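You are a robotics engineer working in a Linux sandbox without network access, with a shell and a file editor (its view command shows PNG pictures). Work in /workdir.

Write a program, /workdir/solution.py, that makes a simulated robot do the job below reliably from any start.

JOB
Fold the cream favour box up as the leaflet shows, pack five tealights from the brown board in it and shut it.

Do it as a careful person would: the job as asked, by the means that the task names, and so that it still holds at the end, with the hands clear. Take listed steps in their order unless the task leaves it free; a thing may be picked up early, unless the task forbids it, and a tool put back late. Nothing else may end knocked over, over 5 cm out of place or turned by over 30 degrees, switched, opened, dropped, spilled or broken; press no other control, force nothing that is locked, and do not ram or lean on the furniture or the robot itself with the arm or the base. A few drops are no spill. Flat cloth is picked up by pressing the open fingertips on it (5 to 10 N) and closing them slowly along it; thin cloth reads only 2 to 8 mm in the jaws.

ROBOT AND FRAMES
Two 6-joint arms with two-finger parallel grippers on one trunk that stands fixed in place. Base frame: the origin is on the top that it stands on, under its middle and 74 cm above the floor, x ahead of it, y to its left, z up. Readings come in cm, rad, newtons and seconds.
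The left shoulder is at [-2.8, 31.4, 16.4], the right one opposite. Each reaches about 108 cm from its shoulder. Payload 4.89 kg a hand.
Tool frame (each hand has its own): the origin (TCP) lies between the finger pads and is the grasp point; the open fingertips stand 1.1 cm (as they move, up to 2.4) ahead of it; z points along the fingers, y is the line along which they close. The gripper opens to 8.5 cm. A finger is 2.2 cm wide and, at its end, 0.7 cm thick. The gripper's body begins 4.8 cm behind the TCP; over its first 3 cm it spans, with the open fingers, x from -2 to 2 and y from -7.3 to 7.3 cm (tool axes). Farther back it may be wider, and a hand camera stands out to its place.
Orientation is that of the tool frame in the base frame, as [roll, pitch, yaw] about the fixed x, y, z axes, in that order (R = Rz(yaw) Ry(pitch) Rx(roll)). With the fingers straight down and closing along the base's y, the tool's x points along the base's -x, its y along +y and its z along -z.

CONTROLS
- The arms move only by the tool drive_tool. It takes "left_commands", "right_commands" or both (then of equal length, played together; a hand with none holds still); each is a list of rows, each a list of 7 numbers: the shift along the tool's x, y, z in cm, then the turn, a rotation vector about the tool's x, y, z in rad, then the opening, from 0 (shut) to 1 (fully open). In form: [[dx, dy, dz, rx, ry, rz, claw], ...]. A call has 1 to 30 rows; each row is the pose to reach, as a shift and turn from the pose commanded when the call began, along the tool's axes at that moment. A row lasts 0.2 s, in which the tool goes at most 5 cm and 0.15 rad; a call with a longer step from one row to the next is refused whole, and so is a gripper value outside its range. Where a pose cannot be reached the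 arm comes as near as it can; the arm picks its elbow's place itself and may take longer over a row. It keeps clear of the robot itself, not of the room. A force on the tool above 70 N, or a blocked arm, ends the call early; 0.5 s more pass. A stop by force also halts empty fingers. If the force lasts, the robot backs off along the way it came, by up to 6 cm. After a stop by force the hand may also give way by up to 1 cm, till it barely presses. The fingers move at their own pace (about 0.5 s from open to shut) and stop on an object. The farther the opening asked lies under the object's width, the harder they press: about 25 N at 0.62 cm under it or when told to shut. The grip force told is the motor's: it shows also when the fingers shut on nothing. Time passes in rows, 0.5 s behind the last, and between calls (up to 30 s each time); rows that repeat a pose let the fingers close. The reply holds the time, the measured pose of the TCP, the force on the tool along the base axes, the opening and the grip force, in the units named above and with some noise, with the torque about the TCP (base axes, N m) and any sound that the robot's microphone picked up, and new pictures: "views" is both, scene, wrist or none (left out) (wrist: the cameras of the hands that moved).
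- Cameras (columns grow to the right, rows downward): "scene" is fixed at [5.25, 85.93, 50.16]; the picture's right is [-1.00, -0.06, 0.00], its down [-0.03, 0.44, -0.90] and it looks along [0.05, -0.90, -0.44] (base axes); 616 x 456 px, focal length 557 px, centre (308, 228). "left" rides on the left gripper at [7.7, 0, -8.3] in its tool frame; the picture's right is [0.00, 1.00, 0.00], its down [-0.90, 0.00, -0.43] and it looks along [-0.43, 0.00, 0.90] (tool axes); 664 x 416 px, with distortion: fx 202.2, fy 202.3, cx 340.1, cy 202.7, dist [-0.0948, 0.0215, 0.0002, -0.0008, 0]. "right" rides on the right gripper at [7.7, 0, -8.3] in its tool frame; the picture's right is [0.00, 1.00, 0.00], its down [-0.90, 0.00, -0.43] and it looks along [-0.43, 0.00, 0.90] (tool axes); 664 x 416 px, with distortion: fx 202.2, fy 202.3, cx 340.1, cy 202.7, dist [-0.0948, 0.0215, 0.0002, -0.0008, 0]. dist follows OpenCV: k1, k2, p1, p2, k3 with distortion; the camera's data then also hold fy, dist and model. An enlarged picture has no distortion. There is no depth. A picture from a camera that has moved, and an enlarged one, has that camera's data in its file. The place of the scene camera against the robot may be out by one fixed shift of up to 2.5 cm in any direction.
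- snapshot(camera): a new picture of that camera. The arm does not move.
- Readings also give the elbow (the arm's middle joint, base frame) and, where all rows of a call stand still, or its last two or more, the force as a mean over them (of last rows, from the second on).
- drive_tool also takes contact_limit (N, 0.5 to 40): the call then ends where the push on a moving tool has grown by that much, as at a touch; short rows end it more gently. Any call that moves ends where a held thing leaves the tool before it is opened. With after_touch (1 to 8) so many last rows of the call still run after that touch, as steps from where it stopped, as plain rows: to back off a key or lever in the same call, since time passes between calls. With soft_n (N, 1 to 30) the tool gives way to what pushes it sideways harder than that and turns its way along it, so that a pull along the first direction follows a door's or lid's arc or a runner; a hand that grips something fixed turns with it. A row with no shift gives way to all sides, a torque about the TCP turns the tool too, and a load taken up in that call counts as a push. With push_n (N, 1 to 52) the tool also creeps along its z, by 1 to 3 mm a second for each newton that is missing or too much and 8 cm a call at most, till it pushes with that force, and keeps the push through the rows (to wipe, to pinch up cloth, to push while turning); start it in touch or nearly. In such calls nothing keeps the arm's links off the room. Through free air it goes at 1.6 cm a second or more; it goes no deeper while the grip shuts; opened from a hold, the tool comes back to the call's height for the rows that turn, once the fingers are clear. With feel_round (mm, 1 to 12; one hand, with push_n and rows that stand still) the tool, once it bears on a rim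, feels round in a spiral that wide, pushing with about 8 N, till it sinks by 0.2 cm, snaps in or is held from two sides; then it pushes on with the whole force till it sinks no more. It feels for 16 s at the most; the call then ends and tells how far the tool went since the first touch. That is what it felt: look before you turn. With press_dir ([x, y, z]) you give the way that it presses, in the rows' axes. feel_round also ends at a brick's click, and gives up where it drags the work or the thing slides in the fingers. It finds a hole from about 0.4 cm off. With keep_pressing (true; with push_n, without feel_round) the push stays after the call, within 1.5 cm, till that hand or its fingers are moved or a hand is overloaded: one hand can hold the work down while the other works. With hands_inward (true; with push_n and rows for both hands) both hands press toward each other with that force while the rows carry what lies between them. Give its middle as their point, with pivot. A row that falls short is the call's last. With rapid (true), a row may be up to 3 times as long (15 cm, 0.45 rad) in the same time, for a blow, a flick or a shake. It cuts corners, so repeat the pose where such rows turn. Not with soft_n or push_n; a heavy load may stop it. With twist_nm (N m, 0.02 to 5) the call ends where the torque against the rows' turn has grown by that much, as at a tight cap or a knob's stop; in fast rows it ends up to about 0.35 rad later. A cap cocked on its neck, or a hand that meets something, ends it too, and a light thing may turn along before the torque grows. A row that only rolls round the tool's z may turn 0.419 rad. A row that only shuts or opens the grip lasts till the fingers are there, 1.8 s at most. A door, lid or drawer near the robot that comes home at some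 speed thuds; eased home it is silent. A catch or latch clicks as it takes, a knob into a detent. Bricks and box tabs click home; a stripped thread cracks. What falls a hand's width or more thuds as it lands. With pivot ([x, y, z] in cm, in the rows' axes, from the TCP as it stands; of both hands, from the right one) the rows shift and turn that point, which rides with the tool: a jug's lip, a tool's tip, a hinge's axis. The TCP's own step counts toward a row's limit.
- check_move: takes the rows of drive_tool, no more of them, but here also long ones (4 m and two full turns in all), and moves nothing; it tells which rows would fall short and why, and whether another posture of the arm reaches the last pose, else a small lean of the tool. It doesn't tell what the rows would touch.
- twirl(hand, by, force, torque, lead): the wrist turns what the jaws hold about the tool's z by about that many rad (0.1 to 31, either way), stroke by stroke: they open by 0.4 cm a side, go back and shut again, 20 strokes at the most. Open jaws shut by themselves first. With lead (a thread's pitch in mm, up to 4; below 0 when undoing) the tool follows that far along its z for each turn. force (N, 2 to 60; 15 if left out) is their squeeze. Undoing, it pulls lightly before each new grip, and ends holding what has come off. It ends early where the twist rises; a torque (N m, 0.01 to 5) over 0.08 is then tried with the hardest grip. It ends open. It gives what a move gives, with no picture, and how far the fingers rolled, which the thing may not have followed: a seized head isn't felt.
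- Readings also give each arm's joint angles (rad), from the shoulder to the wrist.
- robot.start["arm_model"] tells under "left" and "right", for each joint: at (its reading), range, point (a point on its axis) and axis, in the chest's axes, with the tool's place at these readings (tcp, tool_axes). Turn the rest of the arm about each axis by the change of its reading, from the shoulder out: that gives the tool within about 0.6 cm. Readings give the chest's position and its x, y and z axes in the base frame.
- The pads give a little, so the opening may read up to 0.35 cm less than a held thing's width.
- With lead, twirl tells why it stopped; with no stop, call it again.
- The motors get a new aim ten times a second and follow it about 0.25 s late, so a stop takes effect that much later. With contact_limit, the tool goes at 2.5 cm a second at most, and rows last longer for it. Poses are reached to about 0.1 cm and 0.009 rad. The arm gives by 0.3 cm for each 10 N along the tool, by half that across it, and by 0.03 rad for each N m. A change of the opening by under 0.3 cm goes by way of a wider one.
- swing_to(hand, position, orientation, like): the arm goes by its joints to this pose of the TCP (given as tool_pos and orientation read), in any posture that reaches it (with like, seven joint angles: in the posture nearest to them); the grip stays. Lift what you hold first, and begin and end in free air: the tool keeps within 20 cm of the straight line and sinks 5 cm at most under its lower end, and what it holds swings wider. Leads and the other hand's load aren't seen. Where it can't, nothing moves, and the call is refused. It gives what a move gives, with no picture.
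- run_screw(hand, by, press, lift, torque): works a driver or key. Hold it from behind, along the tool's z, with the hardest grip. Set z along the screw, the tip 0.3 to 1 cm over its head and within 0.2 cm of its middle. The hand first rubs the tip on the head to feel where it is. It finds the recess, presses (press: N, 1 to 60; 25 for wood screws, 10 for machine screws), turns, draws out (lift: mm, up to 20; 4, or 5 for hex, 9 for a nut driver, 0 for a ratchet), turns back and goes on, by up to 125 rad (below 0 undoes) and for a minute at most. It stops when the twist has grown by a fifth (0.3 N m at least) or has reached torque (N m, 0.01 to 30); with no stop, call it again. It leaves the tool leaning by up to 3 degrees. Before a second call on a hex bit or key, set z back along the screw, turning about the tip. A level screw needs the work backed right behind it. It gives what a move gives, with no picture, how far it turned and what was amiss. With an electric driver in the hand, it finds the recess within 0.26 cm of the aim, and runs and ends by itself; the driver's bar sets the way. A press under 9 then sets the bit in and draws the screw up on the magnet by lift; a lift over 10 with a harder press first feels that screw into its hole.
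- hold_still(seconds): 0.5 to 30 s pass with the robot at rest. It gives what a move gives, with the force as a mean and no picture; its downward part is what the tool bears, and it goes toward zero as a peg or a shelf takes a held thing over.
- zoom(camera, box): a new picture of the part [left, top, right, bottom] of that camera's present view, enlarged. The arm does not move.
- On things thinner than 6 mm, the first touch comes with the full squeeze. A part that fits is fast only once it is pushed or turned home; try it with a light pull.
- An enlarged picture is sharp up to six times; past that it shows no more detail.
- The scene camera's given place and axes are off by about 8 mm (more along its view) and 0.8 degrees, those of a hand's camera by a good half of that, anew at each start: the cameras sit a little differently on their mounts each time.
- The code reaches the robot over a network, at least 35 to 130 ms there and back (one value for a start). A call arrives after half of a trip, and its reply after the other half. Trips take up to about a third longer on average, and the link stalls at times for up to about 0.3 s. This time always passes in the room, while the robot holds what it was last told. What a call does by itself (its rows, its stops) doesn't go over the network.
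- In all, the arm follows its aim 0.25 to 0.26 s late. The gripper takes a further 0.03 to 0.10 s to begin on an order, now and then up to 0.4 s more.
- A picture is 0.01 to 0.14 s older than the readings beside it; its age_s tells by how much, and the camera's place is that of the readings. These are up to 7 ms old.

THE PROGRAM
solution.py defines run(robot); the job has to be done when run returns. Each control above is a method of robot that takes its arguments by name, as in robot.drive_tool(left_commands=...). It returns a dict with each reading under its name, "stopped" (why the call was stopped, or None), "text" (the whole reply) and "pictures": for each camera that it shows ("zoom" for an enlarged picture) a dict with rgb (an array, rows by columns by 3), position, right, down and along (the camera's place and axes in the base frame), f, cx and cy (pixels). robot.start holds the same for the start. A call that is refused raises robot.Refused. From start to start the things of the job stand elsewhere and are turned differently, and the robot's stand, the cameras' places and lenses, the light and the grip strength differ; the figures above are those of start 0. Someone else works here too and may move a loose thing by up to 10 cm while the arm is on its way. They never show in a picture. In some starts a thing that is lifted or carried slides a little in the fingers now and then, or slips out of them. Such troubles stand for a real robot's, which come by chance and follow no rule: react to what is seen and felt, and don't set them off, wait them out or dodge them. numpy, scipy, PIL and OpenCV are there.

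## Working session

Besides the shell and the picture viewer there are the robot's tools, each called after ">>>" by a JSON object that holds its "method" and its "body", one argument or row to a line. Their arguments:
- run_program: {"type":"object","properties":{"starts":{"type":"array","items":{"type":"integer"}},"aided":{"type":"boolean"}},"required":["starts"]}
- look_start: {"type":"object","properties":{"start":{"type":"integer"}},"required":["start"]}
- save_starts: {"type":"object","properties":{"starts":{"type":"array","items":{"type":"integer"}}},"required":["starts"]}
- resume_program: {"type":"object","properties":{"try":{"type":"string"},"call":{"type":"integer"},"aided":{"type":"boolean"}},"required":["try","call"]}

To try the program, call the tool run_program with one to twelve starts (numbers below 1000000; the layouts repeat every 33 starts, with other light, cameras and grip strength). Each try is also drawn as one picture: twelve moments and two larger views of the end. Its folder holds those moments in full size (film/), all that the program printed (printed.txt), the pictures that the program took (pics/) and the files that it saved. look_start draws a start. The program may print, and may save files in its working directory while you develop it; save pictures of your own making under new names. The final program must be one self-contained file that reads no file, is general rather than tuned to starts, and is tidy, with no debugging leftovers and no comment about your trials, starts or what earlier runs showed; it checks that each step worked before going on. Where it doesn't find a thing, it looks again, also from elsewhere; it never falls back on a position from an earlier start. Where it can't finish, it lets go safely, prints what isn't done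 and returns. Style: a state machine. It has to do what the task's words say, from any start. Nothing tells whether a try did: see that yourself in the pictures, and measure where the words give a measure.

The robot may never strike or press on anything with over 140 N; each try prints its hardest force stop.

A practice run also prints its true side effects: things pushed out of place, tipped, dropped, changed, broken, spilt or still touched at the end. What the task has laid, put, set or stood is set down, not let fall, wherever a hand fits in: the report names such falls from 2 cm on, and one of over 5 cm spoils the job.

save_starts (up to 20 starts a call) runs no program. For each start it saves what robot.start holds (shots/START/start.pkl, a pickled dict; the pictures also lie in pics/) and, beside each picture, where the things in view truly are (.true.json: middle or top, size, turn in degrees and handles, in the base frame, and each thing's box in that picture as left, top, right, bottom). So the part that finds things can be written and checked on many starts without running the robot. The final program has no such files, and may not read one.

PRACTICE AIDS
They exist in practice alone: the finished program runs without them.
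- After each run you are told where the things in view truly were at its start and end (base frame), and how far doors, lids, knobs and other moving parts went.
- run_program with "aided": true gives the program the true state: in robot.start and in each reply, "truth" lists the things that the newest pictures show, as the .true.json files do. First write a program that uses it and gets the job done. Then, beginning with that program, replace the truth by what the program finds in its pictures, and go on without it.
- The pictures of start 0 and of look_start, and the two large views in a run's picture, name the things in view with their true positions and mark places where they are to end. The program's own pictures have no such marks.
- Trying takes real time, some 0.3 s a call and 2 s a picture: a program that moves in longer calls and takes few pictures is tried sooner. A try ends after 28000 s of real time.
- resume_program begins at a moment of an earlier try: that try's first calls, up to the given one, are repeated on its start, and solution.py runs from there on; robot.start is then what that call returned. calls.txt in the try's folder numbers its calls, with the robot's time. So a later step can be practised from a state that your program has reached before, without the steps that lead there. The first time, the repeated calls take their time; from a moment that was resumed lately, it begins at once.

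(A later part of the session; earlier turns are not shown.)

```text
truly, parts that move: cream favour box left lid wing turns from 90 (shut) to 0 (open) degrees: 0 at the start, 0 to 161.3 on the way, 95.5 at the end; cream favour box lid flap turns from 90 (shut) to 0 (open) degrees: 0 at the start, 0 to 131 on the way, 86.4 at the end; cream favour box lid turns from 90 (shut) to 0 (open) degrees: -0 at the start, -1.5 to 93.5 on the way, 93.4 at the end; cream favour box left back ear turns from 90 (shut) to 0 (open) degrees: 0 at the start, -61.6 to 150.1 on the way, 87.8 at the end; cream favour box back wall turns from 90 (shut) to 0 (open) degrees: -0 at the start, -0.8 to 90.5 on the way, 87.7 at the end; cream favour box right back ear turns from 90 (shut) to 0 (open) degrees: 0 at the start, -55.6 to 146.7 on the way, 87 at the end; cream favour box right side turns from 90 (shut) to 0 (open) degrees: -0 at the start, -0 to 153.9 on the way, 90.1 at the end; cream favour box left side turns from 90 (shut) to 0 (open) degrees: -0 at the start, -0 to 155.7 on the way, 89.8 at the end
fold_lid_flap: the edge is not where it was seen
The box is folded, packed and shut.

start 2032: the program ran to its end; ended at 1127 s after 508 calls; force stops 0; side effects: none; picture: runs/079_start2032/film.png
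truly, at the start (base frame, cm): cream favour box middle [14.2, -20.1, 0.2], turned 18.0 degrees; tealight middle [18.5, 14.6, 1.9], turned 48.0 degrees; cream favour box inside top [14.2, -19.9, 0.3], turned 18.0 degrees; tealight middle [3.8, 25.7, 1.9], turned 116.0 degrees; tealight middle [19.7, 23.5, 1.9], turned 65.0 degrees; tealight middle [2.6, 16.8, 1.9], turned 99.0 degrees; tealight middle [11.1, 20.1, 1.9], turned 82.0 degrees; cream favour box right back ear middle [22.1, -7.8, 0.2], turned to 0.0 degrees (shut 90.0, open 0.0); cream favour box right lid wing middle [18.2, 0.6, 0.2], turned to 0.0 degrees (shut 90.0, open 0.0); cream favour box right side middle [25.0, -16.6, 0.2], turned to -0.0 degrees (shut 90.0, open 0.0); large taped parcel middle [30.0, 83.0, 9.0], turned 178.0 degrees
truly, at the end (base frame, cm): cream favour box middle [21.8, 2.2, 0.2], turned -170.0 degrees; tealight middle [27.0, 0.3, 1.3], turned 47.0 degrees; tealight middle [21.1, -1.0, 1.3], turned -37.0 degrees; tealight middle [17.0, 1.0, 1.3], turned 59.0 degrees; cream favour box lid middle [21.9, 1.5, 5.3], turned to 93.3 degrees (shut 90.0, open 0.0); cream favour box wall top middle [20.7, 8.5, 5.5], turned to 81.6 degrees (shut 90.0, open 0.0); cream favour box back wall middle [22.9, -4.4, 2.8], turned to 87.7 degrees (shut 90.0, open 0.0); cream favour box right side middle [13.3, 0.7, 2.8], turned to 89.8 degrees (shut 90.0, open 0.0); cream favour box lid flap middle [20.8, 7.7, 3.0], turned to 86.5 degrees (shut 90.0, open 0.0); cream favour box inner wall middle [20.7, 8.1, 2.9], turned to 97.5 degrees (shut 90.0, open 0.0); cream favour box front wall middle [20.6, 8.8, 2.8], turned to 89.5 degrees (shut 90.0, open 0.0); cream favour box left back ear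 middle [28.5, -3.0, 2.8], turned to 89.5 degrees (shut 90.0, open 0.0); cream favour box left lid wing middle [29.7, 3.2, 3.4], turned to 96.1 degrees (shut 90.0, open 0.0); cream favour box left side middle [30.3, 3.7, 2.8], turned to 90.0 degrees (shut 90.0, open 0.0); brown board middle [11.1, 20.2, 0.5], turned 82.0 degrees; box leaflet middle [-20.8, -1.2, 13.3], turned 81.0 degrees
truly, parts that move: cream favour box right back ear turns from 90 (shut) to 0 (open) degrees: 0 at the start, -52.2 to 149 on the way, 89.5 at the end; cream favour box right lid wing turns from 90 (shut) to 0 (open) degrees: 0 at the start, 0 to 160.4 on the way, 95.6 at the end; cream favour box right side turns from 90 (shut) to 0 (open) degrees: -0 at the start, -0 to 152.9 on the way, 89.8 at the end; cream favour box back wall turns from 90 (shut) to 0 (open) degrees: -0 at the start, -0.3 to 90.5 on the way, 87.7 at the end; cream favour box left side turns from 90 (shut) to 0 (open) degrees: -0 at the start, -0 to 151.9 on the way, 90 at the end; cream favour box left back ear turns from 90 (shut) to 0 (open) degrees: 0 at the start, -48.5 to 149.9 on the way, 89.5 at the end; cream favour box front wall turns from 90 (shut) to 0 (open) degrees: -0 at the start, -0.1 to 90.5 on the way, 89.5 at the end; cream favour box left front ear turns from 90 (shut) to 0 (open) degrees: -0 at the start, -48.5 to 150.3 on the way, 89.6 at the end
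fold_side: no free way for the right arm
fold_lid_flap: no free way for the right arm
The box is folded, packed and shut.

start 2033: the program ran to its end; ended at 978 s after 453 calls; force stops 0; side effects: none; picture: runs/079_start2033/film.png
truly, at the start (base frame, cm): cream favour box middle [16.8, -26.0, 0.2], turned -17.0 degrees; tealight middle [9.8, 23.3, 1.9], turned -117.0 degrees; cream favour box inside top [16.8, -25.9, 0.3], turned -17.0 degrees; tealight middle [26.8, 16.5, 1.9], turned -49.0 degrees; tealight middle [18.3, 19.9, 1.9], turned -83.0 degrees; tealight middle [25.7, 25.4, 1.9], turned -66.0 degrees; tealight middle [11.0, 14.4, 1.9], turned -100.0 degrees; cream favour box right lid wing middle [31.8, -11.3, 0.2], turned to 0.0 degrees (shut 90.0, open 0.0); cream favour box lid flap middle [24.4, -0.7, 0.2], turned to 0.0 degrees (shut 90.0, open 0.0); cream favour box right back ear middle [30.2, -20.4, 0.2], turned to 0.0 degrees (shut 90.0, open 0.0); cream favour box lid middle [22.0, -8.7, 0.2], turned to -0.0 degrees (shut 90.0, open 0.0); brown board middle [18.3, 19.9, 0.5], turned -83.0 degrees
truly, at the end (base frame, cm): cream favour box middle [26.8, -0.8, 0.2], turned 124.0 degrees; tealight middle [27.4, -6.2, 1.3], turned -70.0 degrees; tealight middle [23.6, -1.5, 1.3], turned 173.0 degrees; tealight middle [23.9, 3.2, 1.3], turned -159.0 degrees; cream favour box wall top middle [32.1, 2.8, 5.5], turned to 81.6 degrees (shut 90.0, open 0.0); cream favour box front wall middle [32.4, 3.0, 2.8], turned to 89.5 degrees (shut 90.0, open 0.0); cream favour box inner wall middle [31.8, 2.6, 2.9], turned to 97.6 degrees (shut 90.0, open 0.0); cream favour box lid flap middle [31.4, 2.3, 3.1],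 turned to 86.7 degrees (shut 90.0, open 0.0); cream favour box lid middle [26.3, -1.2, 5.4], turned to 93.1 degrees (shut 90.0, open 0.0); cream favour box right lid wing middle [22.0, 5.5, 3.4], turned to 96.3 degrees (shut 90.0, open 0.0); cream favour box right side middle [21.9, 6.3, 2.8], turned to 89.9 degrees (shut 90.0, open 0.0); cream favour box left lid wing middle [31.0, -7.6, 3.4], turned to 97.1 degrees (shut 90.0, open 0.0); cream favour box left side middle [31.7, -7.9, 2.8], turned to 89.9 degrees (shut 90.0, open 0.0); cream favour box right back ear middle [18.4, 0.3, 2.8], turned to 89.5 degrees (shut 90.0, open 0.0); cream favour box left back ear middle [24.8, -9.1, 2.8], turned to 89.5 degrees (shut 90.0, open 0.0); cream favour box back wall middle [21.3, -4.6, 2.8], turned to 87.7 degrees (shut 90.0, open 0.0)
truly, parts that move: cream favour box right lid wing turns from 90 (shut) to 0 (open) degrees: 0 at the start, 0 to 161.7 on the way, 96.3 at the end; cream favour box lid flap turns from 90 (shut) to 0 (open) degrees: 0 at the start, 0 to 128.8 on the way, 86.7 at the end; cream favour box right back ear turns from 90 (shut) to 0 (open) degrees: 0 at the start, -56.9 to 148.9 on the way, 89.5 at the end; cream favour box lid turns from 90 (shut) to 0 (open) degrees: -0 at the start, -0.5 to 93.2 on the way, 93.1 at the end; cream favour box back wall turns from 90 (shut) to 0 (open) degrees: -0 at the start, -0.8 to 90.5 on the way, 87.7 at the end; cream favour box left side turns from 90 (shut) to 0 (open) degrees: -0 at the start, -0 to 155.9 on the way, 89.9 at the end; cream favour box left back ear turns from 90 (shut) to 0 (open) degrees: 0 at the start, -62.1 to 149.2 on the way, 89.5 at the end; cream favour box front wall turns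 from 90 (shut) to 0 (open) degrees: -0 at the start, -0.1 to 90.5 on the way, 89.5 at the end
The box is folded, packed and shut.

start 2034: the program ran to its end; ended at 1061 s after 485 calls; force stops 0; side effects: none; picture: runs/079_start2034/film.png
truly, at the start (base frame, cm): cream favour box middle [6.4, -23.9, 0.2], turned -33.0 degrees; tealight middle [15.1, 30.7, 1.9], turned -52.0 degrees; cream favour box inside top [6.5, -23.8, 0.3], turned -33.0 degrees; tealight middle [18.3, 22.3, 1.9], turned -35.0 degrees; tealight middle [3.3, 16.7, 1.9], turned -86.0 degrees; tealight middle [9.2, 23.7, 1.9], turned -69.0 degrees; tealight middle [0.1, 25.1, 1.9], turned -103.0 degrees; large taped parcel middle [25.0, 78.0, 9.0], turned 178.0 degrees; cream favour box lid flap middle [21.0, -1.8, 0.2], turned to 0.0 degrees (shut 90.0, open 0.0); cream favour box right lid wing middle [25.1, -14.1, 0.2], turned to 0.0 degrees (shut 90.0, open 0.0); cream favour box lid middle [16.4, -8.8, 0.2], turned to 0.0 degrees (shut 90.0, open 0.0)
truly, at the end (base frame, cm): cream favour box middle [16.9, -5.3, 0.2], turned -97.0 degrees; cream favour box inside top [17.1, -5.3, 0.3], turned -97.0 degrees; cream favour box wall top middle [10.6, -4.5, 5.4], turned to 92.4 degrees (shut 90.0, open 0.0); cream favour box front wall middle [10.3, -4.5, 2.8], turned to 89.5 degrees (shut 90.0, open 0.0); cream favour box inner wall middle [11.0, -4.5, 2.8], turned to 86.8 degrees (shut 90.0, open 0.0); cream favour box lid flap middle [11.5, -4.6, 2.6], turned to 84.5 degrees (shut 90.0, open 0.0); cream favour box lid middle [17.6, -5.3, 5.1], turned to 95.2 degrees (shut 90.0, open 0.0); cream favour box right side middle [15.9, -13.9, 2.8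], turned to 89.8 degrees (shut 90.0, open 0.0); cream favour box right lid wing middle [16.5, -13.2, 3.2], turned to 97.0 degrees (shut 90.0, open 0.0); cream favour box left lid wing middle [18.4, 2.6, 3.2], turned to 95.8 degrees (shut 90.0, open 0.0); cream favour box left side middle [18.0, 3.3, 2.8], turned to 90.5 degrees (shut 90.0, open 0.0); cream favour box back wall middle [23.7, -6.1, 2.8], turned to 87.8 degrees (shut 90.0, open 0.0); box leaflet middle [-21.3, -4.5, 13.3], turned 83.0 degrees; brown board middle [9.2, 23.7, 0.5], turned -69.0 degrees
truly, parts that move: cream favour box lid flap turns from 90 (shut) to 0 (open) degrees: 0 at the start, 0 to 122.8 on the way, 84.5 at the end; cream favour box right lid wing turns from 90 (shut) to 0 (open) degrees: 0 at the start, 0 to 163.1 on the way, 97 at the end; cream favour box lid turns from 90 (shut) to 0 (open) degrees: 0 at the start, -0.9 to 95.2 on the way, 95.2 at the end; cream favour box back wall turns from 90 (shut) to 0 (open) degrees: -0 at the start, -0.4 to 90.5 on the way, 87.8 at the end; cream favour box front wall turns from 90 (shut) to 0 (open) degrees: -0 at the start, -0.1 to 90.5 on the way, 89.5 at the end; cream favour box left side turns from 90 (shut) to 0 (open) degrees: -0 at the start, -0 to 154.1 on the way, 90.5 at the end; cream favour box wall top turns from 90 (shut) to 0 (open) degrees: -0 at the start, -0 to 98.1 on the way, 92.4 at the end; cream favour box right side turns from 90 (shut) to 0 (open) degrees: -0 at the start, -0 to 152.6 on the way, 89.8 at the end
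The box is folded, packed and shut.

start 2035: the program ran to its end; ended at 1111 s after 507 calls; force stops 0; side effects: none; picture: runs/079_start2035/film.png
truly, at the start (base frame, cm): cream favour box middle [5.4, 20.5, 0.2], turned -155.0 degrees; tealight middle [3.6, -16.6, 1.9], turned -110.0 degrees; cream favour box inside top [5.4, 20.4, 0.3], turned -155.0 degrees; tealight middle [19.1, -12.6, 1.9], turned -59.0 degrees; tealight middle [21.3, -21.3, 1.9], turned -42.0 degrees; tealight middle [5.8, -25.3, 1.9], turned -93.0 degrees; tealight middle [12.5, -18.9, 1.9], turned -76.0 degrees; box leaflet middle [39.2, 14.3, 13.3], turned -90.0 degrees; cream favour box left lid wing middle [22.4, 8.1, 0.2], turned to 0.0 degrees (shut 90.0, open 0.0); cream favour box lid flap middle [16.6, -3.5, 0.2], turned to 0.0 degrees (shut 90.0, open 0.0); cream favour box left back ear middle [19.5, 16.9, 0.2], turned to 0.0 degrees (shut 90.0, open 0.0); cream favour box lid middle [13.0, 4.1, 0.2], turned to -0.0 degrees (shut 90.0, open 0.0)
truly, at the end (base frame, cm): cream favour box middle [18.1, 0.8, 0.2], turned 5.0 degrees; cream favour box wall top middle [18.7, -5.5, 5.5], turned to 81.7 degrees (shut 90.0, open 0.0); cream favour box front wall middle [18.8, -5.9, 2.8], turned to 89.5 degrees (shut 90.0, open 0.0); cream favour box inner wall middle [18.7, -5.2, 2.9], turned to 97.4 degrees (shut 90.0, open 0.0); cream favour box lid flap middle [18.6, -4.7, 3.2], turned to 87.2 degrees (shut 90.0, open 0.0); cream favour box lid middle [18.1, 1.5, 5.4], turned to 92.6 degrees (shut 90.0, open 0.0); brown board middle [12.5, -18.9, 0.5], turned -76.0 degrees; cream favour box right lid wing middle [26.0, 2.0, 3.5], turned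 to 97.2 degrees (shut 90.0, open 0.0); cream favour box right side middle [26.7, 1.6, 2.8], turned to 89.8 degrees (shut 90.0, open 0.0); cream favour box left lid wing middle [10.1, 0.4, 3.5], turned to 95.7 degrees (shut 90.0, open 0.0); cream favour box left side middle [9.5, 0.0, 2.8], turned to 89.9 degrees (shut 90.0, open 0.0); cream favour box back wall middle [17.5, 7.5, 2.8], turned to 87.7 degrees (shut 90.0, open 0.0); box leaflet middle [39.2, 14.3, 13.3], turned -90.0 degrees
truly, parts that move: cream favour box left lid wing turns from 90 (shut) to 0 (open) degrees: 0 at the start, 0 to 160.6 on the way, 95.7 at the end; cream favour box lid flap turns from 90 (shut) to 0 (open) degrees: 0 at the start, 0 to 131.4 on the way, 87.2 at the end; cream favour box left back ear turns from 90 (shut) to 0 (open) degrees: 0 at the start, -59.4 to 149.3 on the way, 87.8 at the end; cream favour box lid turns from 90 (shut) to 0 (open) degrees: -0 at the start, -0.1 to 93.2 on the way, 92.6 at the end; cream favour box back wall turns from 90 (shut) to 0 (open) degrees: -0 at the start, -0.7 to 90.5 on the way, 87.7 at the end; cream favour box right back ear turns from 90 (shut) to 0 (open) degrees: 0 at the start, -59.3 to 148.9 on the way, 87.8 at the end; cream favour box right side turns from 90 (shut) to 0 (open) degrees: -0 at the start, -0 to 155 on the way, 89.8 at the end; cream favour box left side turns from 90 (shut) to 0 (open) degrees: -0 at the start, -0 to 155 on the way, 89.9 at the end
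The box is folded, packed and shut.

start 2036: the program ran to its end; ended at 966 s after 443 calls; force stops 0; side effects: none; picture: runs/079_start2036/film.png
truly, at the start (base frame, cm): cream favour box middle [17.6, 26.2, 0.2], turned 159.0 degrees; tealight middle [17.4, -20.1, 1.9], turned -119.0 degrees; cream favour box inside top [17.6, 26.1, 0.3], turned 159.0 degrees; tealight middle [12.7, -12.3, 1.9], turned -153.0 degrees; tealight middle [26.6, -20.1, 1.9], turned -102.0 degrees; tealight middle [22.2, -28.0, 1.9], turned -85.0 degrees; tealight middle [8.3, -20.1, 1.9], turned -136.0 degrees; box leaflet middle [47.4, 3.9, 13.3], turned -93.0 degrees
truly, at the end (base frame, cm): cream favour box middle [23.5, 1.0, 0.2], turned 52.0 degrees; cream favour box wall top middle [28.6, -2.9, 5.4], turned to 93.4 degrees (shut 90.0, open 0.0); cream favour box front wall middle [28.8, -3.1, 2.8], turned to 89.5 degrees (shut 90.0, open 0.0); cream favour box inner wall middle [28.2, -2.6, 2.8], turned to 85.8 degrees (shut 90.0, open 0.0); cream favour box lid flap middle [27.9, -2.4, 3.1], turned to 86.9 degrees (shut 90.0, open 0.0); cream favour box lid middle [23.0, 1.5, 5.4], turned to 92.8 degrees (shut 90.0, open 0.0); cream favour box left lid wing middle [18.3, -5.1, 3.4], turned to 95.0 degrees (shut 90.0, open 0.0); cream favour box left side middle [18.2, -5.8, 2.8], turned to 89.8 degrees (shut 90.0, open 0.0); cream favour box right side middle [28.9, 7.9, 2.8], turned to 89.8 degrees (shut 90.0, open 0.0); brown board middle [17.4, -20.1, 0.5], turned -119.0 degrees; box leaflet middle [47.4, 3.9, 13.3], turned -93.0 degrees; cream favour box left back ear middle [15.0, 0.4, 2.8], turned to 89.5 degrees (shut 90.0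, open 0.0); cream favour box back wall middle [18.2, 5.2, 2.8], turned to 87.7 degrees (shut 90.0, open 0.0)
truly, parts that move: cream favour box left side turns from 90 (shut) to 0 (open) degrees: -0 at the start, -0 to 153.4 on the way, 89.8 at the end; cream favour box back wall turns from 90 (shut) to 0 (open) degrees: -0 at the start, -0.4 to 90.5 on the way, 87.7 at the end; cream favour box left back ear turns from 90 (shut) to 0 (open) degrees: 0 at the start, -53.7 to 149.4 on the way, 89.5 at the end; cream favour box lid turns from 90 (shut) to 0 (open) degrees: -0 at the start, -0.1 to 93.2 on the way, 92.8 at the end; cream favour box right back ear turns from 90 (shut) to 0 (open) degrees: 0 at the start, -69 to 149.7 on the way, 87.6 at the end; cream favour box front wall turns from 90 (shut) to 0 (open) degrees: -0 at the start, -0.1 to 91.2 on the way, 89.5 at the end; cream favour box right side turns from 90 (shut) to 0 (open) degrees: -0 at the start, -0 to 158 on the way, 89.8 at the end; cream favour box left lid wing turns from 90 (shut) to 0 (open) degrees: 0 at the start, 0 to 159.5 on the way, 95 at the end
The box is folded, packed and shut.
```

```bash
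cd /workdir; cat > tools/ends.py <<'P'
import sys,glob
from PIL import Image, ImageDraw
ds=sorted(glob.glob(f'runs/{sys.argv[1]}_*'))
m=Image.new('RGB',(4*390,3*330)); m2=Image.new('RGB',(4*390,3*260))
for i,d in enumerate(ds):
    im=Image.open(d+'/film.png').crop((50,600,590,1000)).resize((390,289)); ImageDraw.Draw(im).text((5,5),d[-4:],fill='yellow'); 
    fs=sorted(glob.glob(d+'/pics/*.png'))
    e=Image.open(fs[-1]).crop((130,0,550,350)).resize((390,325)); ImageDraw.Draw(e).text((5,5),d[-4:],fill='red'); m.paste(e,((i%4)*390,(i//4)*330))
    p=Image.open(fs[-5]).crop((160,20,520,260)).resize((390,260)); ImageDraw.Draw(p).text((5,5),d[-4:],fill='red'); m2.paste(p,((i%4)*390,(i//4)*260))
m.save('tmp/m1.png'); m2.save('tmp/m2.png')
P
python3 tools/ends.py 079
```

```text
(no output)
```

View /workdir/tmp/m1.png

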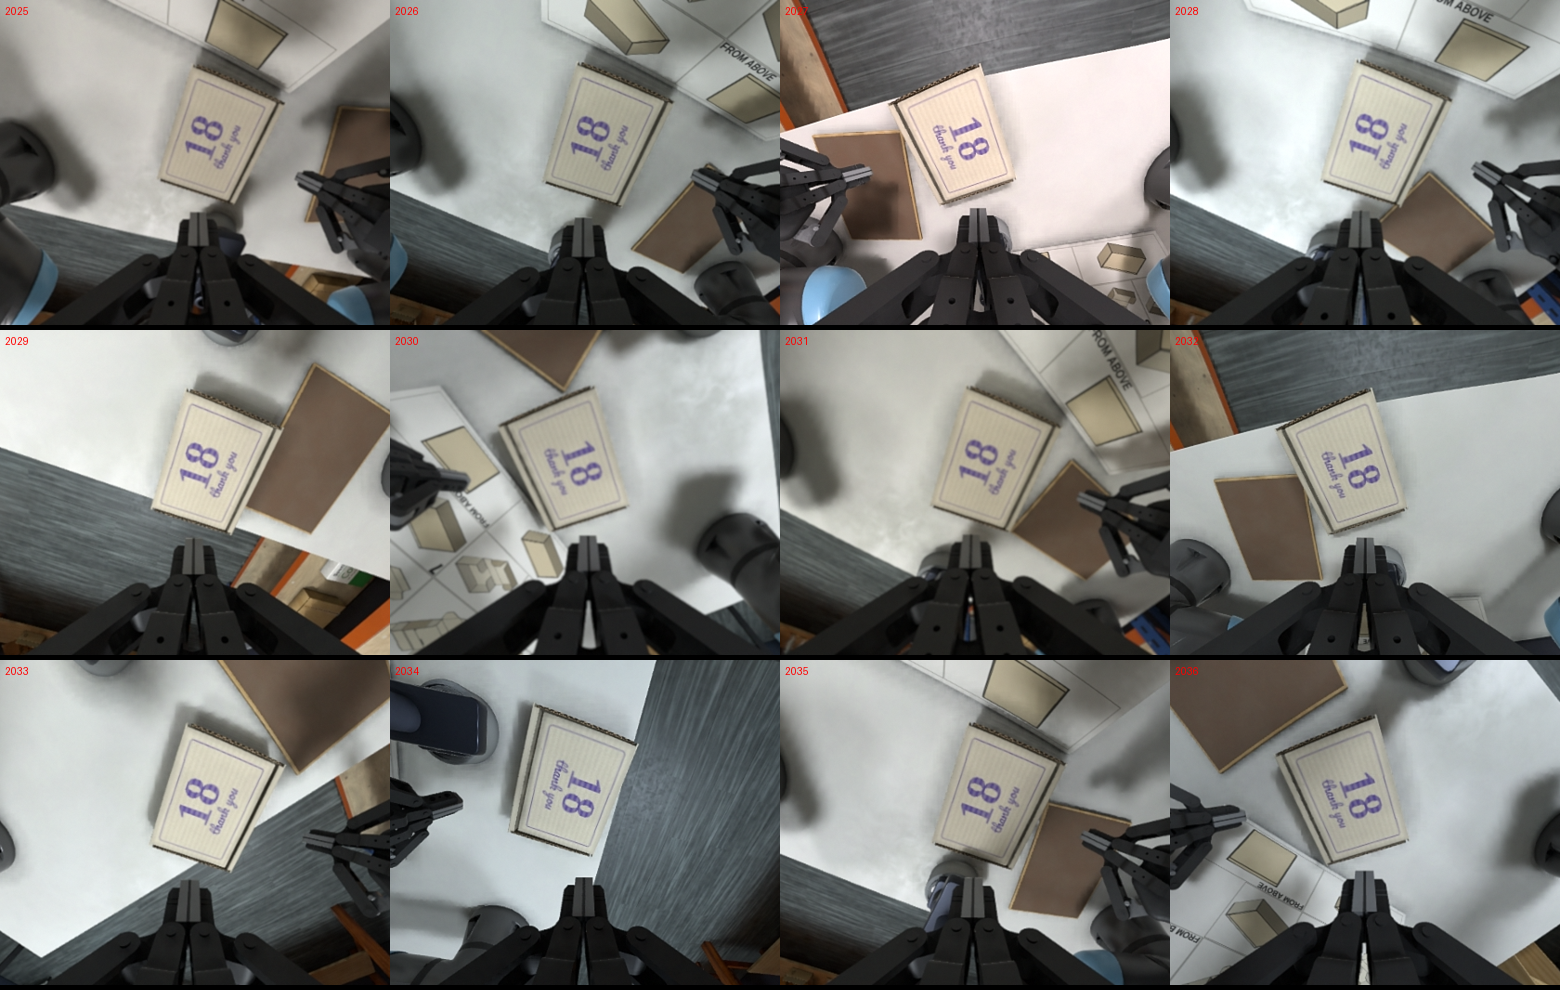

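View /workdir/tmp/m2.png

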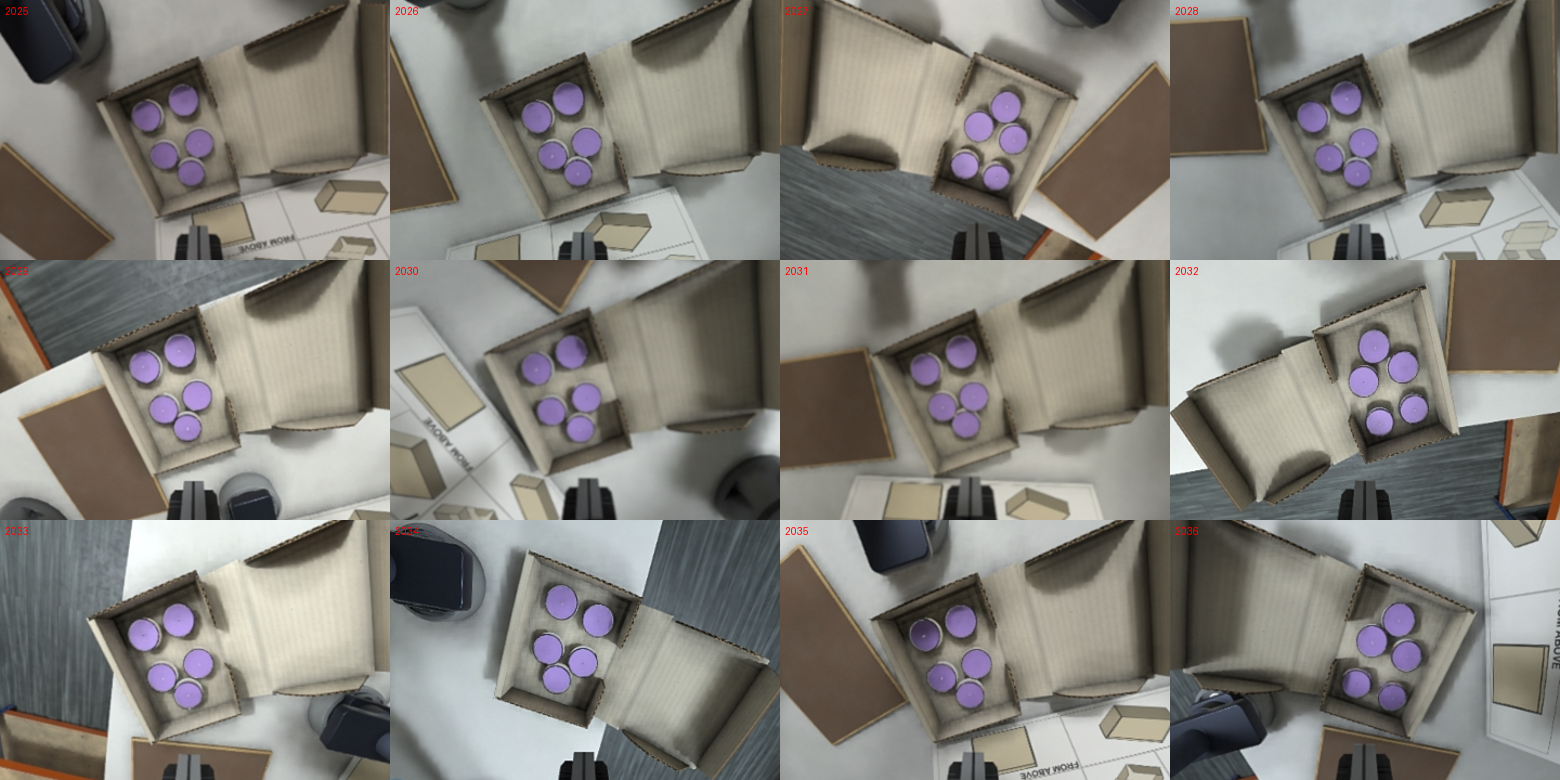

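>>> {"method": "run_program", "body": {
  "starts": [2037,2038,2039,2040,2041,2042,2043,2044,2045,2046,2047,2048]
}}

```text
start 2037: the program ran to its end; ended at 1030 s after 478 calls; force stops 0; side effects: none; picture: runs/080_start2037/film.png
truly, at the start (base frame, cm): cream favour box middle [14.9, 22.2, 0.2], turned -179.0 degrees; tealight middle [6.6, -13.4, 1.9], turned -118.0 degrees; cream favour box inside top [14.9, 22.1, 0.3], turned -179.0 degrees; tealight middle [23.4, -20.8, 1.9], turned -50.0 degrees; tealight middle [7.5, -22.4, 1.9], turned -101.0 degrees; tealight middle [22.5, -11.8, 1.9], turned -67.0 degrees; tealight middle [15.0, -17.1, 1.9], turned -84.0 degrees; box leaflet middle [43.4, -2.6, 13.3], turned -96.0 degrees; cream favour box left lid wing middle [25.4, 4.0, 0.2], turned to 0.0 degrees (shut 90.0, open 0.0); cream favour box left back ear middle [26.4, 13.2, 0.2], turned to 0.0 degrees (shut 90.0, open 0.0); cream favour box lid flap middle [15.4, -4.2, 0.2], turned to 0.0 degrees (shut 90.0, open 0.0); cream favour box lid middle [15.3, 4.1, 0.2], turned to -0.0 degrees (shut 90.0, open 0.0); cream favour box left side middle [26.2, 22.5, 0.2], turned to -0.0 degrees (shut 90.0, open 0.0); cream favour box back wall middle [15.1, 12.9, 0.2], turned to -0.0 degrees (shut 90.0, open 0.0); brown board middle [15.0, -17.1, 0.5], turned -84.0 degrees; cream favour box right lid wing middle [5.1, 3.6, 0.2], turned to 0.0 degrees (shut 90.0, open 0.0)
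truly, at the end (base frame, cm): cream favour box inside top [22.6, 6.5, 0.3], turned 2.0 degrees; cream favour box lid middle [22.6, 7.0, 5.1], turned to 95.2 degrees (shut 90.0, open 0.0); cream favour box wall top middle [22.8, 0.0, 5.4], turned to 93.7 degrees (shut 90.0, open 0.0); cream favour box left lid wing middle [14.6, 6.6, 3.2], turned to 96.0 degrees (shut 90.0, open 0.0); cream favour box left side middle [14.0, 6.1, 2.8], turned to 89.9 degrees (shut 90.0, open 0.0); cream favour box back wall middle [22.5, 13.1, 2.8], turned to 87.8 degrees (shut 90.0, open 0.0); cream favour box inner wall middle [22.8, 0.4, 2.8], turned to 85.5 degrees (shut 90.0, open 0.0); cream favour box lid flap middle [22.8, 0.8, 2.6], turned to 84.5 degrees (shut 90.0, open 0.0); cream favour box front wall middle [22.8, -0.3, 2.8], turned to 89.5 degrees (shut 90.0, open 0.0); cream favour box right lid wing middle [30.5, 7.1, 3.2], turned to 100.5 degrees (shut 90.0, open 0.0); cream favour box right side middle [31.3, 6.6, 2.8], turned to 90.3 degrees (shut 90.0, open 0.0); box leaflet middle [43.4, -2.6, 13.3], turned -96.0 degrees; brown board middle [15.0, -17.1, 0.5], turned -84.0 degrees
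truly, parts that move: cream favour box left lid wing turns from 90 (shut) to 0 (open) degrees: 0 at the start, 0 to 161.7 on the way, 96 at the end; cream favour box left back ear turns from 90 (shut) to 0 (open) degrees: 0 at the start, -67.6 to 146.9 on the way, 89.5 at the end; cream favour box lid flap turns from 90 (shut) to 0 (open) degrees: 0 at the start, 0 to 122.3 on the way, 84.5 at the end; cream favour box lid turns from 90 (shut) to 0 (open) degrees: -0 at the start, -0 to 95.2 on the way, 95.2 at the end; cream favour box left side turns from 90 (shut) to 0 (open) degrees: -0 at the start, -0 to 157.6 on the way, 89.9 at the end; cream favour box back wall turns from 90 (shut) to 0 (open) degrees: -0 at the start, -0.9 to 90.5 on the way, 87.8 at the end; cream favour box right lid wing turns from 90 (shut) to 0 (open) degrees: 0 at the start, 0 to 169.4 on the way, 100.5 at the end; cream favour box right back ear turns from 90 (shut) to 0 (open) degrees: 0 at the start, -63.1 to 148 on the way, 87.8 at the end
pack: a tealight has moved
The box is folded, packed and shut.

start 2038: the program ran to its end; ended at 967 s after 439 calls; force stops 0; side effects: none; picture: runs/080_start2038/film.png
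truly, at the start (base frame, cm): cream favour box middle [18.0, 27.5, 0.2], turned -8.0 degrees; tealight middle [19.5, -12.7, 1.9], turned 71.0 degrees; cream favour box inside top [18.1, 27.6, 0.3], turned -8.0 degrees; tealight middle [3.3, -21.2, 1.9], turned 105.0 degrees; tealight middle [3.5, -12.2, 1.9], turned 122.0 degrees; tealight middle [19.2, -21.7, 1.9], turned 54.0 degrees; tealight middle [11.4, -17.0, 1.9], turned 88.0 degrees; box leaflet middle [48.3, -0.5, 13.3], turned -93.0 degrees; cream favour box right front ear middle [27.9, 16.7, 0.2], turned to -0.0 degrees (shut 90.0, open 0.0); cream favour box right side middle [29.2, 25.9, 0.2], turned to -0.0 degrees (shut 90.0, open 0.0)
truly, at the end (base frame, cm): cream favour box middle [27.2, 9.1, 0.2], turned -6.0 degrees; cream favour box wall top middle [26.6, 2.8, 5.5], turned to 88.0 degrees (shut 90.0, open 0.0); cream favour box front wall middle [26.5, 2.5, 2.8], turned to 89.5 degrees (shut 90.0, open 0.0); cream favour box inner wall middle [26.6, 3.2, 2.9], turned to 91.2 degrees (shut 90.0, open 0.0); cream favour box lid flap middle [26.6, 3.7, 3.2], turned to 87.0 degrees (shut 90.0, open 0.0); cream favour box lid middle [27.3, 9.9, 5.4], turned to 92.7 degrees (shut 90.0, open 0.0); cream favour box right lid wing middle [35.2, 8.7, 3.5], turned to 96.7 degrees (shut 90.0, open 0.0); cream favour box left lid wing middle [19.3, 10.4, 3.4], turned to 95.6 degrees (shut 90.0, open 0.0); cream favour box right side middle [35.9, 8.2, 2.8], turned to 89.8 degrees (shut 90.0, open 0.0); cream favour box left side middle [18.6, 10.1, 2.8], turned to 89.6 degrees (shut 90.0, open 0.0); cream favour box back wall middle [28.0, 15.9, 2.8], turned to 87.7 degrees (shut 90.0, open 0.0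); box leaflet middle [48.3, -0.5, 13.3], turned -93.0 degrees; brown board middle [11.4, -17.0, 0.5], turned 88.0 degrees
truly, parts that move: cream favour box right front ear turns from 90 (shut) to 0 (open) degrees: -0 at the start, -59.6 to 149.9 on the way, 89.6 at the end; cream favour box right side turns from 90 (shut) to 0 (open) degrees: -0 at the start, -0 to 155.1 on the way, 89.8 at the end; cream favour box back wall turns from 90 (shut) to 0 (open) degrees: -0 at the start, -0.6 to 90.5 on the way, 87.7 at the end; cream favour box front wall turns from 90 (shut) to 0 (open) degrees: -0 at the start, -0.1 to 91.2 on the way, 89.5 at the end; cream favour box right back ear turns from 90 (shut) to 0 (open) degrees: 0 at the start, -59.6 to 148.1 on the way, 87.8 at the end; cream favour box left side turns from 90 (shut) to 0 (open) degrees: -0 at the start, -0 to 151.8 on the way, 89.6 at the end; cream favour box wall top turns from 90 (shut) to 0 (open) degrees: -0 at the start, -0 to 97.3 on the way, 88 at the end; cream favour box lid turns from 90 (shut) to 0 (open) degrees: -0 at the start, -0.9 to 93.1 on the way, 92.7 at the end
The box is folded, packed and shut.

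start 2039: the program ran to its end; ended at 983 s after 454 calls; force stops 0; side effects: none; picture: runs/080_start2039/film.png
truly, at the start (base frame, cm): cream favour box middle [14.2, 23.2, 0.2], turned -170.0 degrees; tealight middle [19.4, -20.4, 1.9], turned 53.0 degrees; cream favour box inside top [14.3, 23.1, 0.3], turned -170.0 degrees; tealight middle [3.9, -10.6, 1.9], turned 121.0 degrees; tealight middle [3.4, -19.5, 1.9], turned 104.0 degrees; tealight middle [11.7, -15.5, 1.9], turned 87.0 degrees; tealight middle [19.9, -11.4, 1.9], turned 70.0 degrees; box leaflet middle [45.1, 9.7, 13.3], turned -85.0 degrees; cream favour box left lid wing middle [27.4, 6.8, 0.2], turned to 0.0 degrees (shut 90.0, open 0.0); cream favour box left back ear middle [27.0, 16.1, 0.2], turned to 0.0 degrees (shut 90.0, open 0.0); cream favour box lid flap middle [18.8, -2.8, 0.2], turned to 0.0 degrees (shut 90.0, open 0.0); cream favour box lid middle [17.4, 5.4, 0.2], turned to -0.0 degrees (shut 90.0, open 0.0); cream favour box left side middle [25.4, 25.2, 0.2], turned to -0.0 degrees (shut 90.0, open 0.0); cream favour box back wall middle [15.9, 14.1, 0.2], turned to -0.0 degrees (shut 90.0, open 0.0)
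truly, at the end (base frame, cm): cream favour box inside top [23.2, 1.6, 0.3], turned 2.0 degrees; cream favour box lid middle [23.1, 2.1, 5.2], turned to 94.2 degrees (shut 90.0, open 0.0); cream favour box wall top middle [23.4, -4.9, 5.5], turned to 81.0 degrees (shut 90.0, open 0.0); cream favour box left lid wing middle [15.0, 1.7, 3.3], turned to 92.6 degrees (shut 90.0, open 0.0); cream favour box back wall middle [22.9, 8.2, 2.8], turned to 87.8 degrees (shut 90.0, open 0.0); cream favour box left side middle [14.5, 1.2, 2.8], turned to 89.7 degrees (shut 90.0, open 0.0); cream favour box lid flap middle [23.3, -4.1, 2.8], turned to 85.6 degrees (shut 90.0, open 0.0); cream favour box inner wall middle [23.4, -4.5, 2.9], turned to 98.2 degrees (shut 90.0, open 0.0); cream favour box front wall middle [23.4, -5.2, 2.8], turned to 89.5 degrees (shut 90.0, open 0.0); cream favour box right lid wing middle [31.1, 2.2, 3.3], turned to 95.7 degrees (shut 90.0, open 0.0); cream favour box right side middle [31.8, 1.7, 2.8], turned to 90.0 degrees (shut 90.0, open 0.0); box leaflet middle [45.1, 9.7, 13.3], turned -85.0 degrees; brown board middle [11.7, -15.5, 0.5], turned 87.0 degrees
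truly, parts that move: cream favour box left lid wing turns from 90 (shut) to 0 (open) degrees: 0 at the start, 0 to 156 on the way, 92.6 at the end; cream favour box left back ear turns from 90 (shut) to 0 (open) degrees: 0 at the start, -49.9 to 146.8 on the way, 89.5 at the end; cream favour box lid flap turns from 90 (shut) to 0 (open) degrees: 0 at the start, 0 to 124.5 on the way, 85.6 at the end; cream favour box lid turns from 90 (shut) to 0 (open) degrees: -0 at the start, -0.2 to 94.6 on the way, 94.2 at the end; cream favour box left side turns from 90 (shut) to 0 (open) degrees: -0 at the start, -0 to 152.3 on the way, 89.7 at the end; cream favour box back wall turns from 90 (shut) to 0 (open) degrees: -0 at the start, -0.7 to 90.5 on the way, 87.8 at the end; cream favour box right back ear turns from 90 (shut) to 0 (open) degrees: 0 at the start, -60.9 to 149.8 on the way, 87.8 at the end; cream favour box right side turns from 90 (shut) to 0 (open) degrees: -0 at the start, -0 to 155.5 on the way, 90 at the end
The box is folded, packed and shut.

start 2040: the program ran to its end; ended at 1186 s after 536 calls; force stops 0; side effects: none; picture: runs/080_start2040/film.png
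truly, at the start (base frame, cm): cream favour box middle [8.3, 22.3, 0.2], turned 160.0 degrees; tealight middle [27.9, -23.8, 1.9], turned -62.0 degrees; cream favour box inside top [8.2, 22.1, 0.3], turned 160.0 degrees; tealight middle [20.4, -18.5, 1.9], turned -96.0 degrees; tealight middle [28.9, -14.9, 1.9], turned -79.0 degrees; tealight middle [13.0, -13.1, 1.9], turned -130.0 degrees; tealight middle [12.0, -22.1, 1.9], turned -113.0 degrees; box leaflet middle [42.4, 20.6, 13.3], turned -96.0 degrees; cream favour box left front ear middle [22.1, 27.1, 0.2], turned to -0.0 degrees (shut 90.0, open 0.0); cream favour box left side middle [18.9, 18.4, 0.2], turned to -0.0 degrees (shut 90.0, open 0.0)
truly, at the end (base frame, cm): cream favour box middle [20.8, 0.5, 0.2], turned 13.0 degrees; cream favour box wall top middle [22.2, -5.7, 5.5], turned to 81.5 degrees (shut 90.0, open 0.0); cream favour box front wall middle [22.3, -6.0, 2.8], turned to 89.5 degrees (shut 90.0, open 0.0); cream favour box inner wall middle [22.1, -5.3, 2.9], turned to 97.6 degrees (shut 90.0, open 0.0); cream favour box lid flap middle [22.0, -4.9, 3.1], turned to 86.8 degrees (shut 90.0, open 0.0); brown board middle [20.4, -18.5, 0.5], turned -96.0 degrees; cream favour box lid middle [20.6, 1.2, 5.4], turned to 93.0 degrees (shut 90.0, open 0.0); cream favour box right lid wing middle [28.5, 2.8, 3.4], turned to 95.1 degrees (shut 90.0, open 0.0); cream favour box right side middle [29.2, 2.5, 2.8], turned to 90.1 degrees (shut 90.0, open 0.0); cream favour box left side middle [12.3, -1.5, 2.8], turned to 89.7 degrees (shut 90.0, open 0.0); cream favour box back wall middle [19.2, 7.1, 2.8], turned to 87.7 degrees (shut 90.0, open 0.0); box leaflet middle [42.4, 20.6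, 13.3], turned -96.0 degrees
truly, parts that move: cream favour box left front ear turns from 90 (shut) to 0 (open) degrees: -0 at the start, -60.5 to 150 on the way, 89.6 at the end; cream favour box left side turns from 90 (shut) to 0 (open) degrees: -0 at the start, -0 to 155.4 on the way, 89.7 at the end; cream favour box back wall turns from 90 (shut) to 0 (open) degrees: -0 at the start, -0.6 to 90.5 on the way, 87.7 at the end; cream favour box left back ear turns from 90 (shut) to 0 (open) degrees: 0 at the start, -60.5 to 148.6 on the way, 87.8 at the end; cream favour box lid turns from 90 (shut) to 0 (open) degrees: -0 at the start, -0.2 to 93 on the way, 93 at the end; cream favour box right back ear turns from 90 (shut) to 0 (open) degrees: 0 at the start, -62.1 to 149.5 on the way, 89.5 at the end; cream favour box right side turns from 90 (shut) to 0 (open) degrees: -0 at the start, -0 to 155.8 on the way, 90.1 at the end; cream favour box front wall turns from 90 (shut) to 0 (open) degrees: -0 at the start, -0.1 to 91.2 on the way, 89.5 at the end
fold_front: a finger is caught on the front wall
The box is folded, packed and shut.

start 2041: the program ran to its end; ended at 1092 s after 502 calls; force stops 0; side effects: none; picture: runs/080_start2041/film.png
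truly, at the start (base frame, cm): cream favour box middle [3.8, 21.4, 0.2], turned 143.0 degrees; tealight middle [8.8, -23.7, 1.9], turned -82.0 degrees; cream favour box inside top [3.7, 21.2, 0.3], turned 143.0 degrees; tealight middle [1.4, -29.2, 1.9], turned -99.0 degrees; tealight middle [0.3, -20.3, 1.9], turned -116.0 degrees; tealight middle [17.3, -27.1, 1.9], turned -48.0 degrees; tealight middle [16.1, -18.1, 1.9], turned -65.0 degrees; box leaflet middle [37.1, 18.4, 13.3], turned -85.0 degrees
truly, at the end (base frame, cm): cream favour box middle [18.0, -5.0, 0.2], turned 9.0 degrees; cream favour box wall top middle [19.0, -11.2, 5.5], turned to 81.6 degrees (shut 90.0, open 0.0); cream favour box front wall middle [19.1, -11.6, 2.8], turned to 89.5 degrees (shut 90.0, open 0.0); cream favour box inner wall middle [19.0, -10.9, 2.9], turned to 97.5 degrees (shut 90.0, open 0.0); cream favour box lid middle [17.9, -4.3, 5.3], turned to 93.8 degrees (shut 90.0, open 0.0); brown board middle [8.8, -23.7, 0.5], turned -82.0 degrees; cream favour box right lid wing middle [25.9, -3.3, 3.3], turned to 96.4 degrees (shut 90.0, open 0.0); cream favour box right side middle [26.6, -3.6, 2.8], turned to 90.0 degrees (shut 90.0, open 0.0); cream favour box left side middle [9.5, -6.3, 2.8], turned to 90.0 degrees (shut 90.0, open 0.0); cream favour box back wall middle [17.0, 1.7, 2.8], turned to 87.7 degrees (shut 90.0, open 0.0); box leaflet middle [37.1, 18.4, 13.3], turned -85.0 degrees
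truly, parts that move: cream favour box back wall turns from 90 (shut) to 0 (open) degrees: -0 at the start, -0.5 to 90.5 on the way, 87.7 at the end; cream favour box left back ear turns from 90 (shut) to 0 (open) degrees: 0 at the start, -56.9 to 147.3 on the way, 90 at the end; cream favour box left side turns from 90 (shut) to 0 (open) degrees: -0 at the start, -0 to 154.3 on the way, 90 at the end; cream favour box lid turns from 90 (shut) to 0 (open) degrees: -0 at the start, -0.4 to 93.8 on the way, 93.8 at the end; cream favour box left lid wing turns from 90 (shut) to 0 (open) degrees: 0 at the start, 0 to 164.1 on the way, 97.4 at the end; cream favour box front wall turns from 90 (shut) to 0 (open) degrees: -0 at the start, -0.1 to 90.5 on the way, 89.5 at the end; cream favour box left front ear turns from 90 (shut) to 0 (open) degrees: -0 at the start, -57 to 150.2 on the way, 89.6 at the end; cream favour box right back ear turns from 90 (shut) to 0 (open) degrees: 0 at the start, -64.5 to 150.1 on the way, 87.8 at the end
pack: a tealight has moved
The box is folded, packed and shut.

start 2042: the program ran to its end; ended at 1042 s after 466 calls; force stops 0; side effects: none; picture: runs/080_start2042/film.png
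truly, at the start (base frame, cm): cream favour box middle [16.7, -26.5, 0.2], turned 169.0 degrees; tealight middle [15.4, 20.0, 1.9], turned 54.0 degrees; cream favour box inside top [16.7, -26.6, 0.3], turned 169.0 degrees; tealight middle [-0.2, 29.7, 1.9], turned 122.0 degrees; tealight middle [-0.6, 20.7, 1.9], turned 105.0 degrees; tealight middle [15.8, 29.0, 1.9], turned 71.0 degrees; tealight middle [7.6, 24.9, 1.9], turned 88.0 degrees; cream favour box left front ear middle [29.5, -19.5, 0.2], turned to -0.0 degrees (shut 90.0, open 0.0); cream favour box inner wall middle [19.6, -11.5, 0.2], turned to 0.0 degrees (shut 90.0, open 0.0); large taped parcel middle [30.0, 83.0, 9.0], turned 178.0 degrees; cream favour box wall top middle [19.0, -14.4, 0.2], turned to -0.0 degrees (shut 90.0, open 0.0); cream favour box front wall middle [18.5, -17.3, 0.2], turned to -0.0 degrees (shut 90.0, open 0.0)
truly, at the end (base frame, cm): cream favour box middle [22.1, 7.3, 0.2], turned -178.0 degrees; tealight middle [27.3, 4.5, 1.3], turned 46.0 degrees; tealight middle [21.0, 4.8, 1.3], turned 95.0 degrees; tealight middle [17.2, 7.0, 1.3], turned -114.0 degrees; cream favour box wall top middle [21.9, 13.7, 5.5], turned to 89.7 degrees (shut 90.0, open 0.0); cream favour box front wall middle [21.9, 14.0, 2.8], turned to 89.5 degrees (shut 90.0, open 0.0); cream favour box inner wall middle [21.9, 13.3, 2.8], turned to 89.6 degrees (shut 90.0, open 0.0); cream favour box lid flap middle [21.9, 12.9, 3.0], turned to 86.1 degrees (shut 90.0, open 0.0); cream favour box lid middle [22.1, 6.6, 5.3], turned to 93.6 degrees (shut 90.0, open 0.0); cream favour box left lid wing middle [30.1, 7.1, 3.3], turned to 97.5 degrees (shut 90.0, open 0.0); cream favour box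 left side middle [30.8, 7.6, 2.8], turned to 90.1 degrees (shut 90.0, open 0.0); cream favour box right lid wing middle [14.1, 6.7, 3.3], turned to 95.1 degrees (shut 90.0, open 0.0); cream favour box right side middle [13.5, 7.1, 2.8], turned to 90.8 degrees (shut 90.0, open 0.0); brown board middle [7.6, 24.9, 0.5], turned 88.0 degrees; cream favour box left back ear middle [28.0, 1.2, 2.8], turned to 89.5 degrees (shut 90.0, open 0.0); cream favour box back wall middle [22.3, 0.6, 2.8], turned to 87.7 degrees (shut 90.0, open 0.0)
truly, parts that move: cream favour box left front ear turns from 90 (shut) to 0 (open) degrees: -0 at the start, -68.6 to 149.4 on the way, 89.6 at the end; cream favour box inner wall turns from 90 (shut) to 0 (open) degrees: 0 at the start, 0 to 110 on the way, 89.6 at the end; cream favour box wall top turns from 90 (shut) to 0 (open) degrees: -0 at the start, -0 to 98.4 on the way, 89.7 at the end; cream favour box front wall turns from 90 (shut) to 0 (open) degrees: -0 at the start, -0.1 to 90.9 on the way, 89.5 at the end; cream favour box back wall turns from 90 (shut) to 0 (open) degrees: -0 at the start, -0.8 to 90.5 on the way, 87.7 at the end; cream favour box left side turns from 90 (shut) to 0 (open) degrees: -0 at the start, -0 to 157.8 on the way, 90.1 at the end; cream favour box left back ear turns from 90 (shut) to 0 (open) degrees: 0 at the start, -68.5 to 149.1 on the way, 89.5 at the end; cream favour box lid turns from 90 (shut) to 0 (open) degrees: -0 at the start, -0.9 to 93.6 on the way, 93.6 at the end
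The box is folded, packed and shut.

start 2043: the program ran to its end; ended at 933 s after 402 calls; force stops 3, the hardest at 80 N; side effects: none; picture: runs/080_start2043/film.png
truly, at the start (base frame, cm): cream favour box middle [9.4, 27.0, 0.2], turned -7.0 degrees; tealight middle [21.8, -31.2, 1.9], turned -69.0 degrees; cream favour box inside top [9.4, 27.2, 0.3], turned -7.0 degrees; tealight middle [6.3, -27.6, 1.9], turned -120.0 degrees; tealight middle [15.1, -25.0, 1.9], turned -103.0 degrees; tealight middle [8.3, -18.9, 1.9], turned -137.0 degrees; tealight middle [23.9, -22.4, 1.9], turned -86.0 degrees; box leaflet middle [37.7, 10.3, 13.3], turned -97.0 degrees
truly, at the end (base frame, cm): cream favour box middle [15.0, 6.2, 0.2], turned 13.0 degrees; tealight middle [21.8, -31.2, 1.9], turned -69.0 degrees; cream favour box inside top [15.0, 6.3, 0.3], turned 13.0 degrees; tealight middle [6.3, -27.6, 1.9], turned -120.0 degrees; tealight middle [15.1, -25.0, 1.9], turned -103.0 degrees; tealight middle [8.3, -18.9, 1.9], turned -137.0 degrees; tealight middle [23.9, -22.4, 1.9], turned -86.0 degrees; cream favour box left back ear middle [8.1, 11.2, 2.7], turned to 87.0 degrees (shut 90.0, open 0.0); cream favour box inner wall middle [16.9, -2.1, 5.9], turned to 71.6 degrees (shut 90.0, open 0.0); cream favour box left side middle [6.7, 4.2, 2.8], turned to 91.6 degrees (shut 90.0, open 0.0); cream favour box right back ear middle [19.1, 13.7, 2.8], turned to 86.9 degrees (shut 90.0, open 0.0); cream favour box left front ear middle [11.0, -1.3, 2.7], turned to 88.6 degrees (shut 90.0, open 0.0); cream favour box right side middle [23.4, 8.1, 2.8], turned to 90.9 degrees (shut 90.0, open 0.0); cream favour box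 back wall middle [13.0, 15.2, 0.2], turned to 0.0 degrees (shut 90.0, open 0.0); cream favour box wall top middle [17.4, -4.2, 4.1], turned to 31.2 degrees (shut 90.0, open 0.0); cream favour box right front ear middle [22.0, 1.1, 2.8], turned to 87.7 degrees (shut 90.0, open 0.0)
truly, parts that move: cream favour box right side turns from 90 (shut) to 0 (open) degrees: -0 at the start, -0 to 152.7 on the way, 90.9 at the end; cream favour box front wall turns from 90 (shut) to 0 (open) degrees: -0 at the start, -0.1 to 91.4 on the way, 43.5 at the end; cream favour box right front ear turns from 90 (shut) to 0 (open) degrees: -0 at the start, -51.6 to 148.6 on the way, 87.7 at the end; cream favour box wall top turns from 90 (shut) to 0 (open) degrees: -0 at the start, -0 to 59.9 on the way, 31.2 at the end; cream favour box back wall turns from 90 (shut) to 0 (open) degrees: -0 at the start, -0.6 to 0.5 on the way, 0 at the end; cream favour box right back ear turns from 90 (shut) to 0 (open) degrees: 0 at the start, -51.6 to 148.4 on the way, 86.9 at the end; cream favour box inner wall turns from 90 (shut) to 0 (open) degrees: 0 at the start, 0 to 125 on the way, 71.6 at the end; cream favour box left side turns from 90 (shut) to 0 (open) degrees: -0 at the start, -0 to 155.9 on the way, 91.6 at the end
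fold_front: a finger is caught on the front wall
fold_front: stopped in row 13 (left hand): the force on the tool passed its limit at 70 N (the readings are from after the stop); the commanded pose is now the measured one
fold_front: a finger is caught on the front wall
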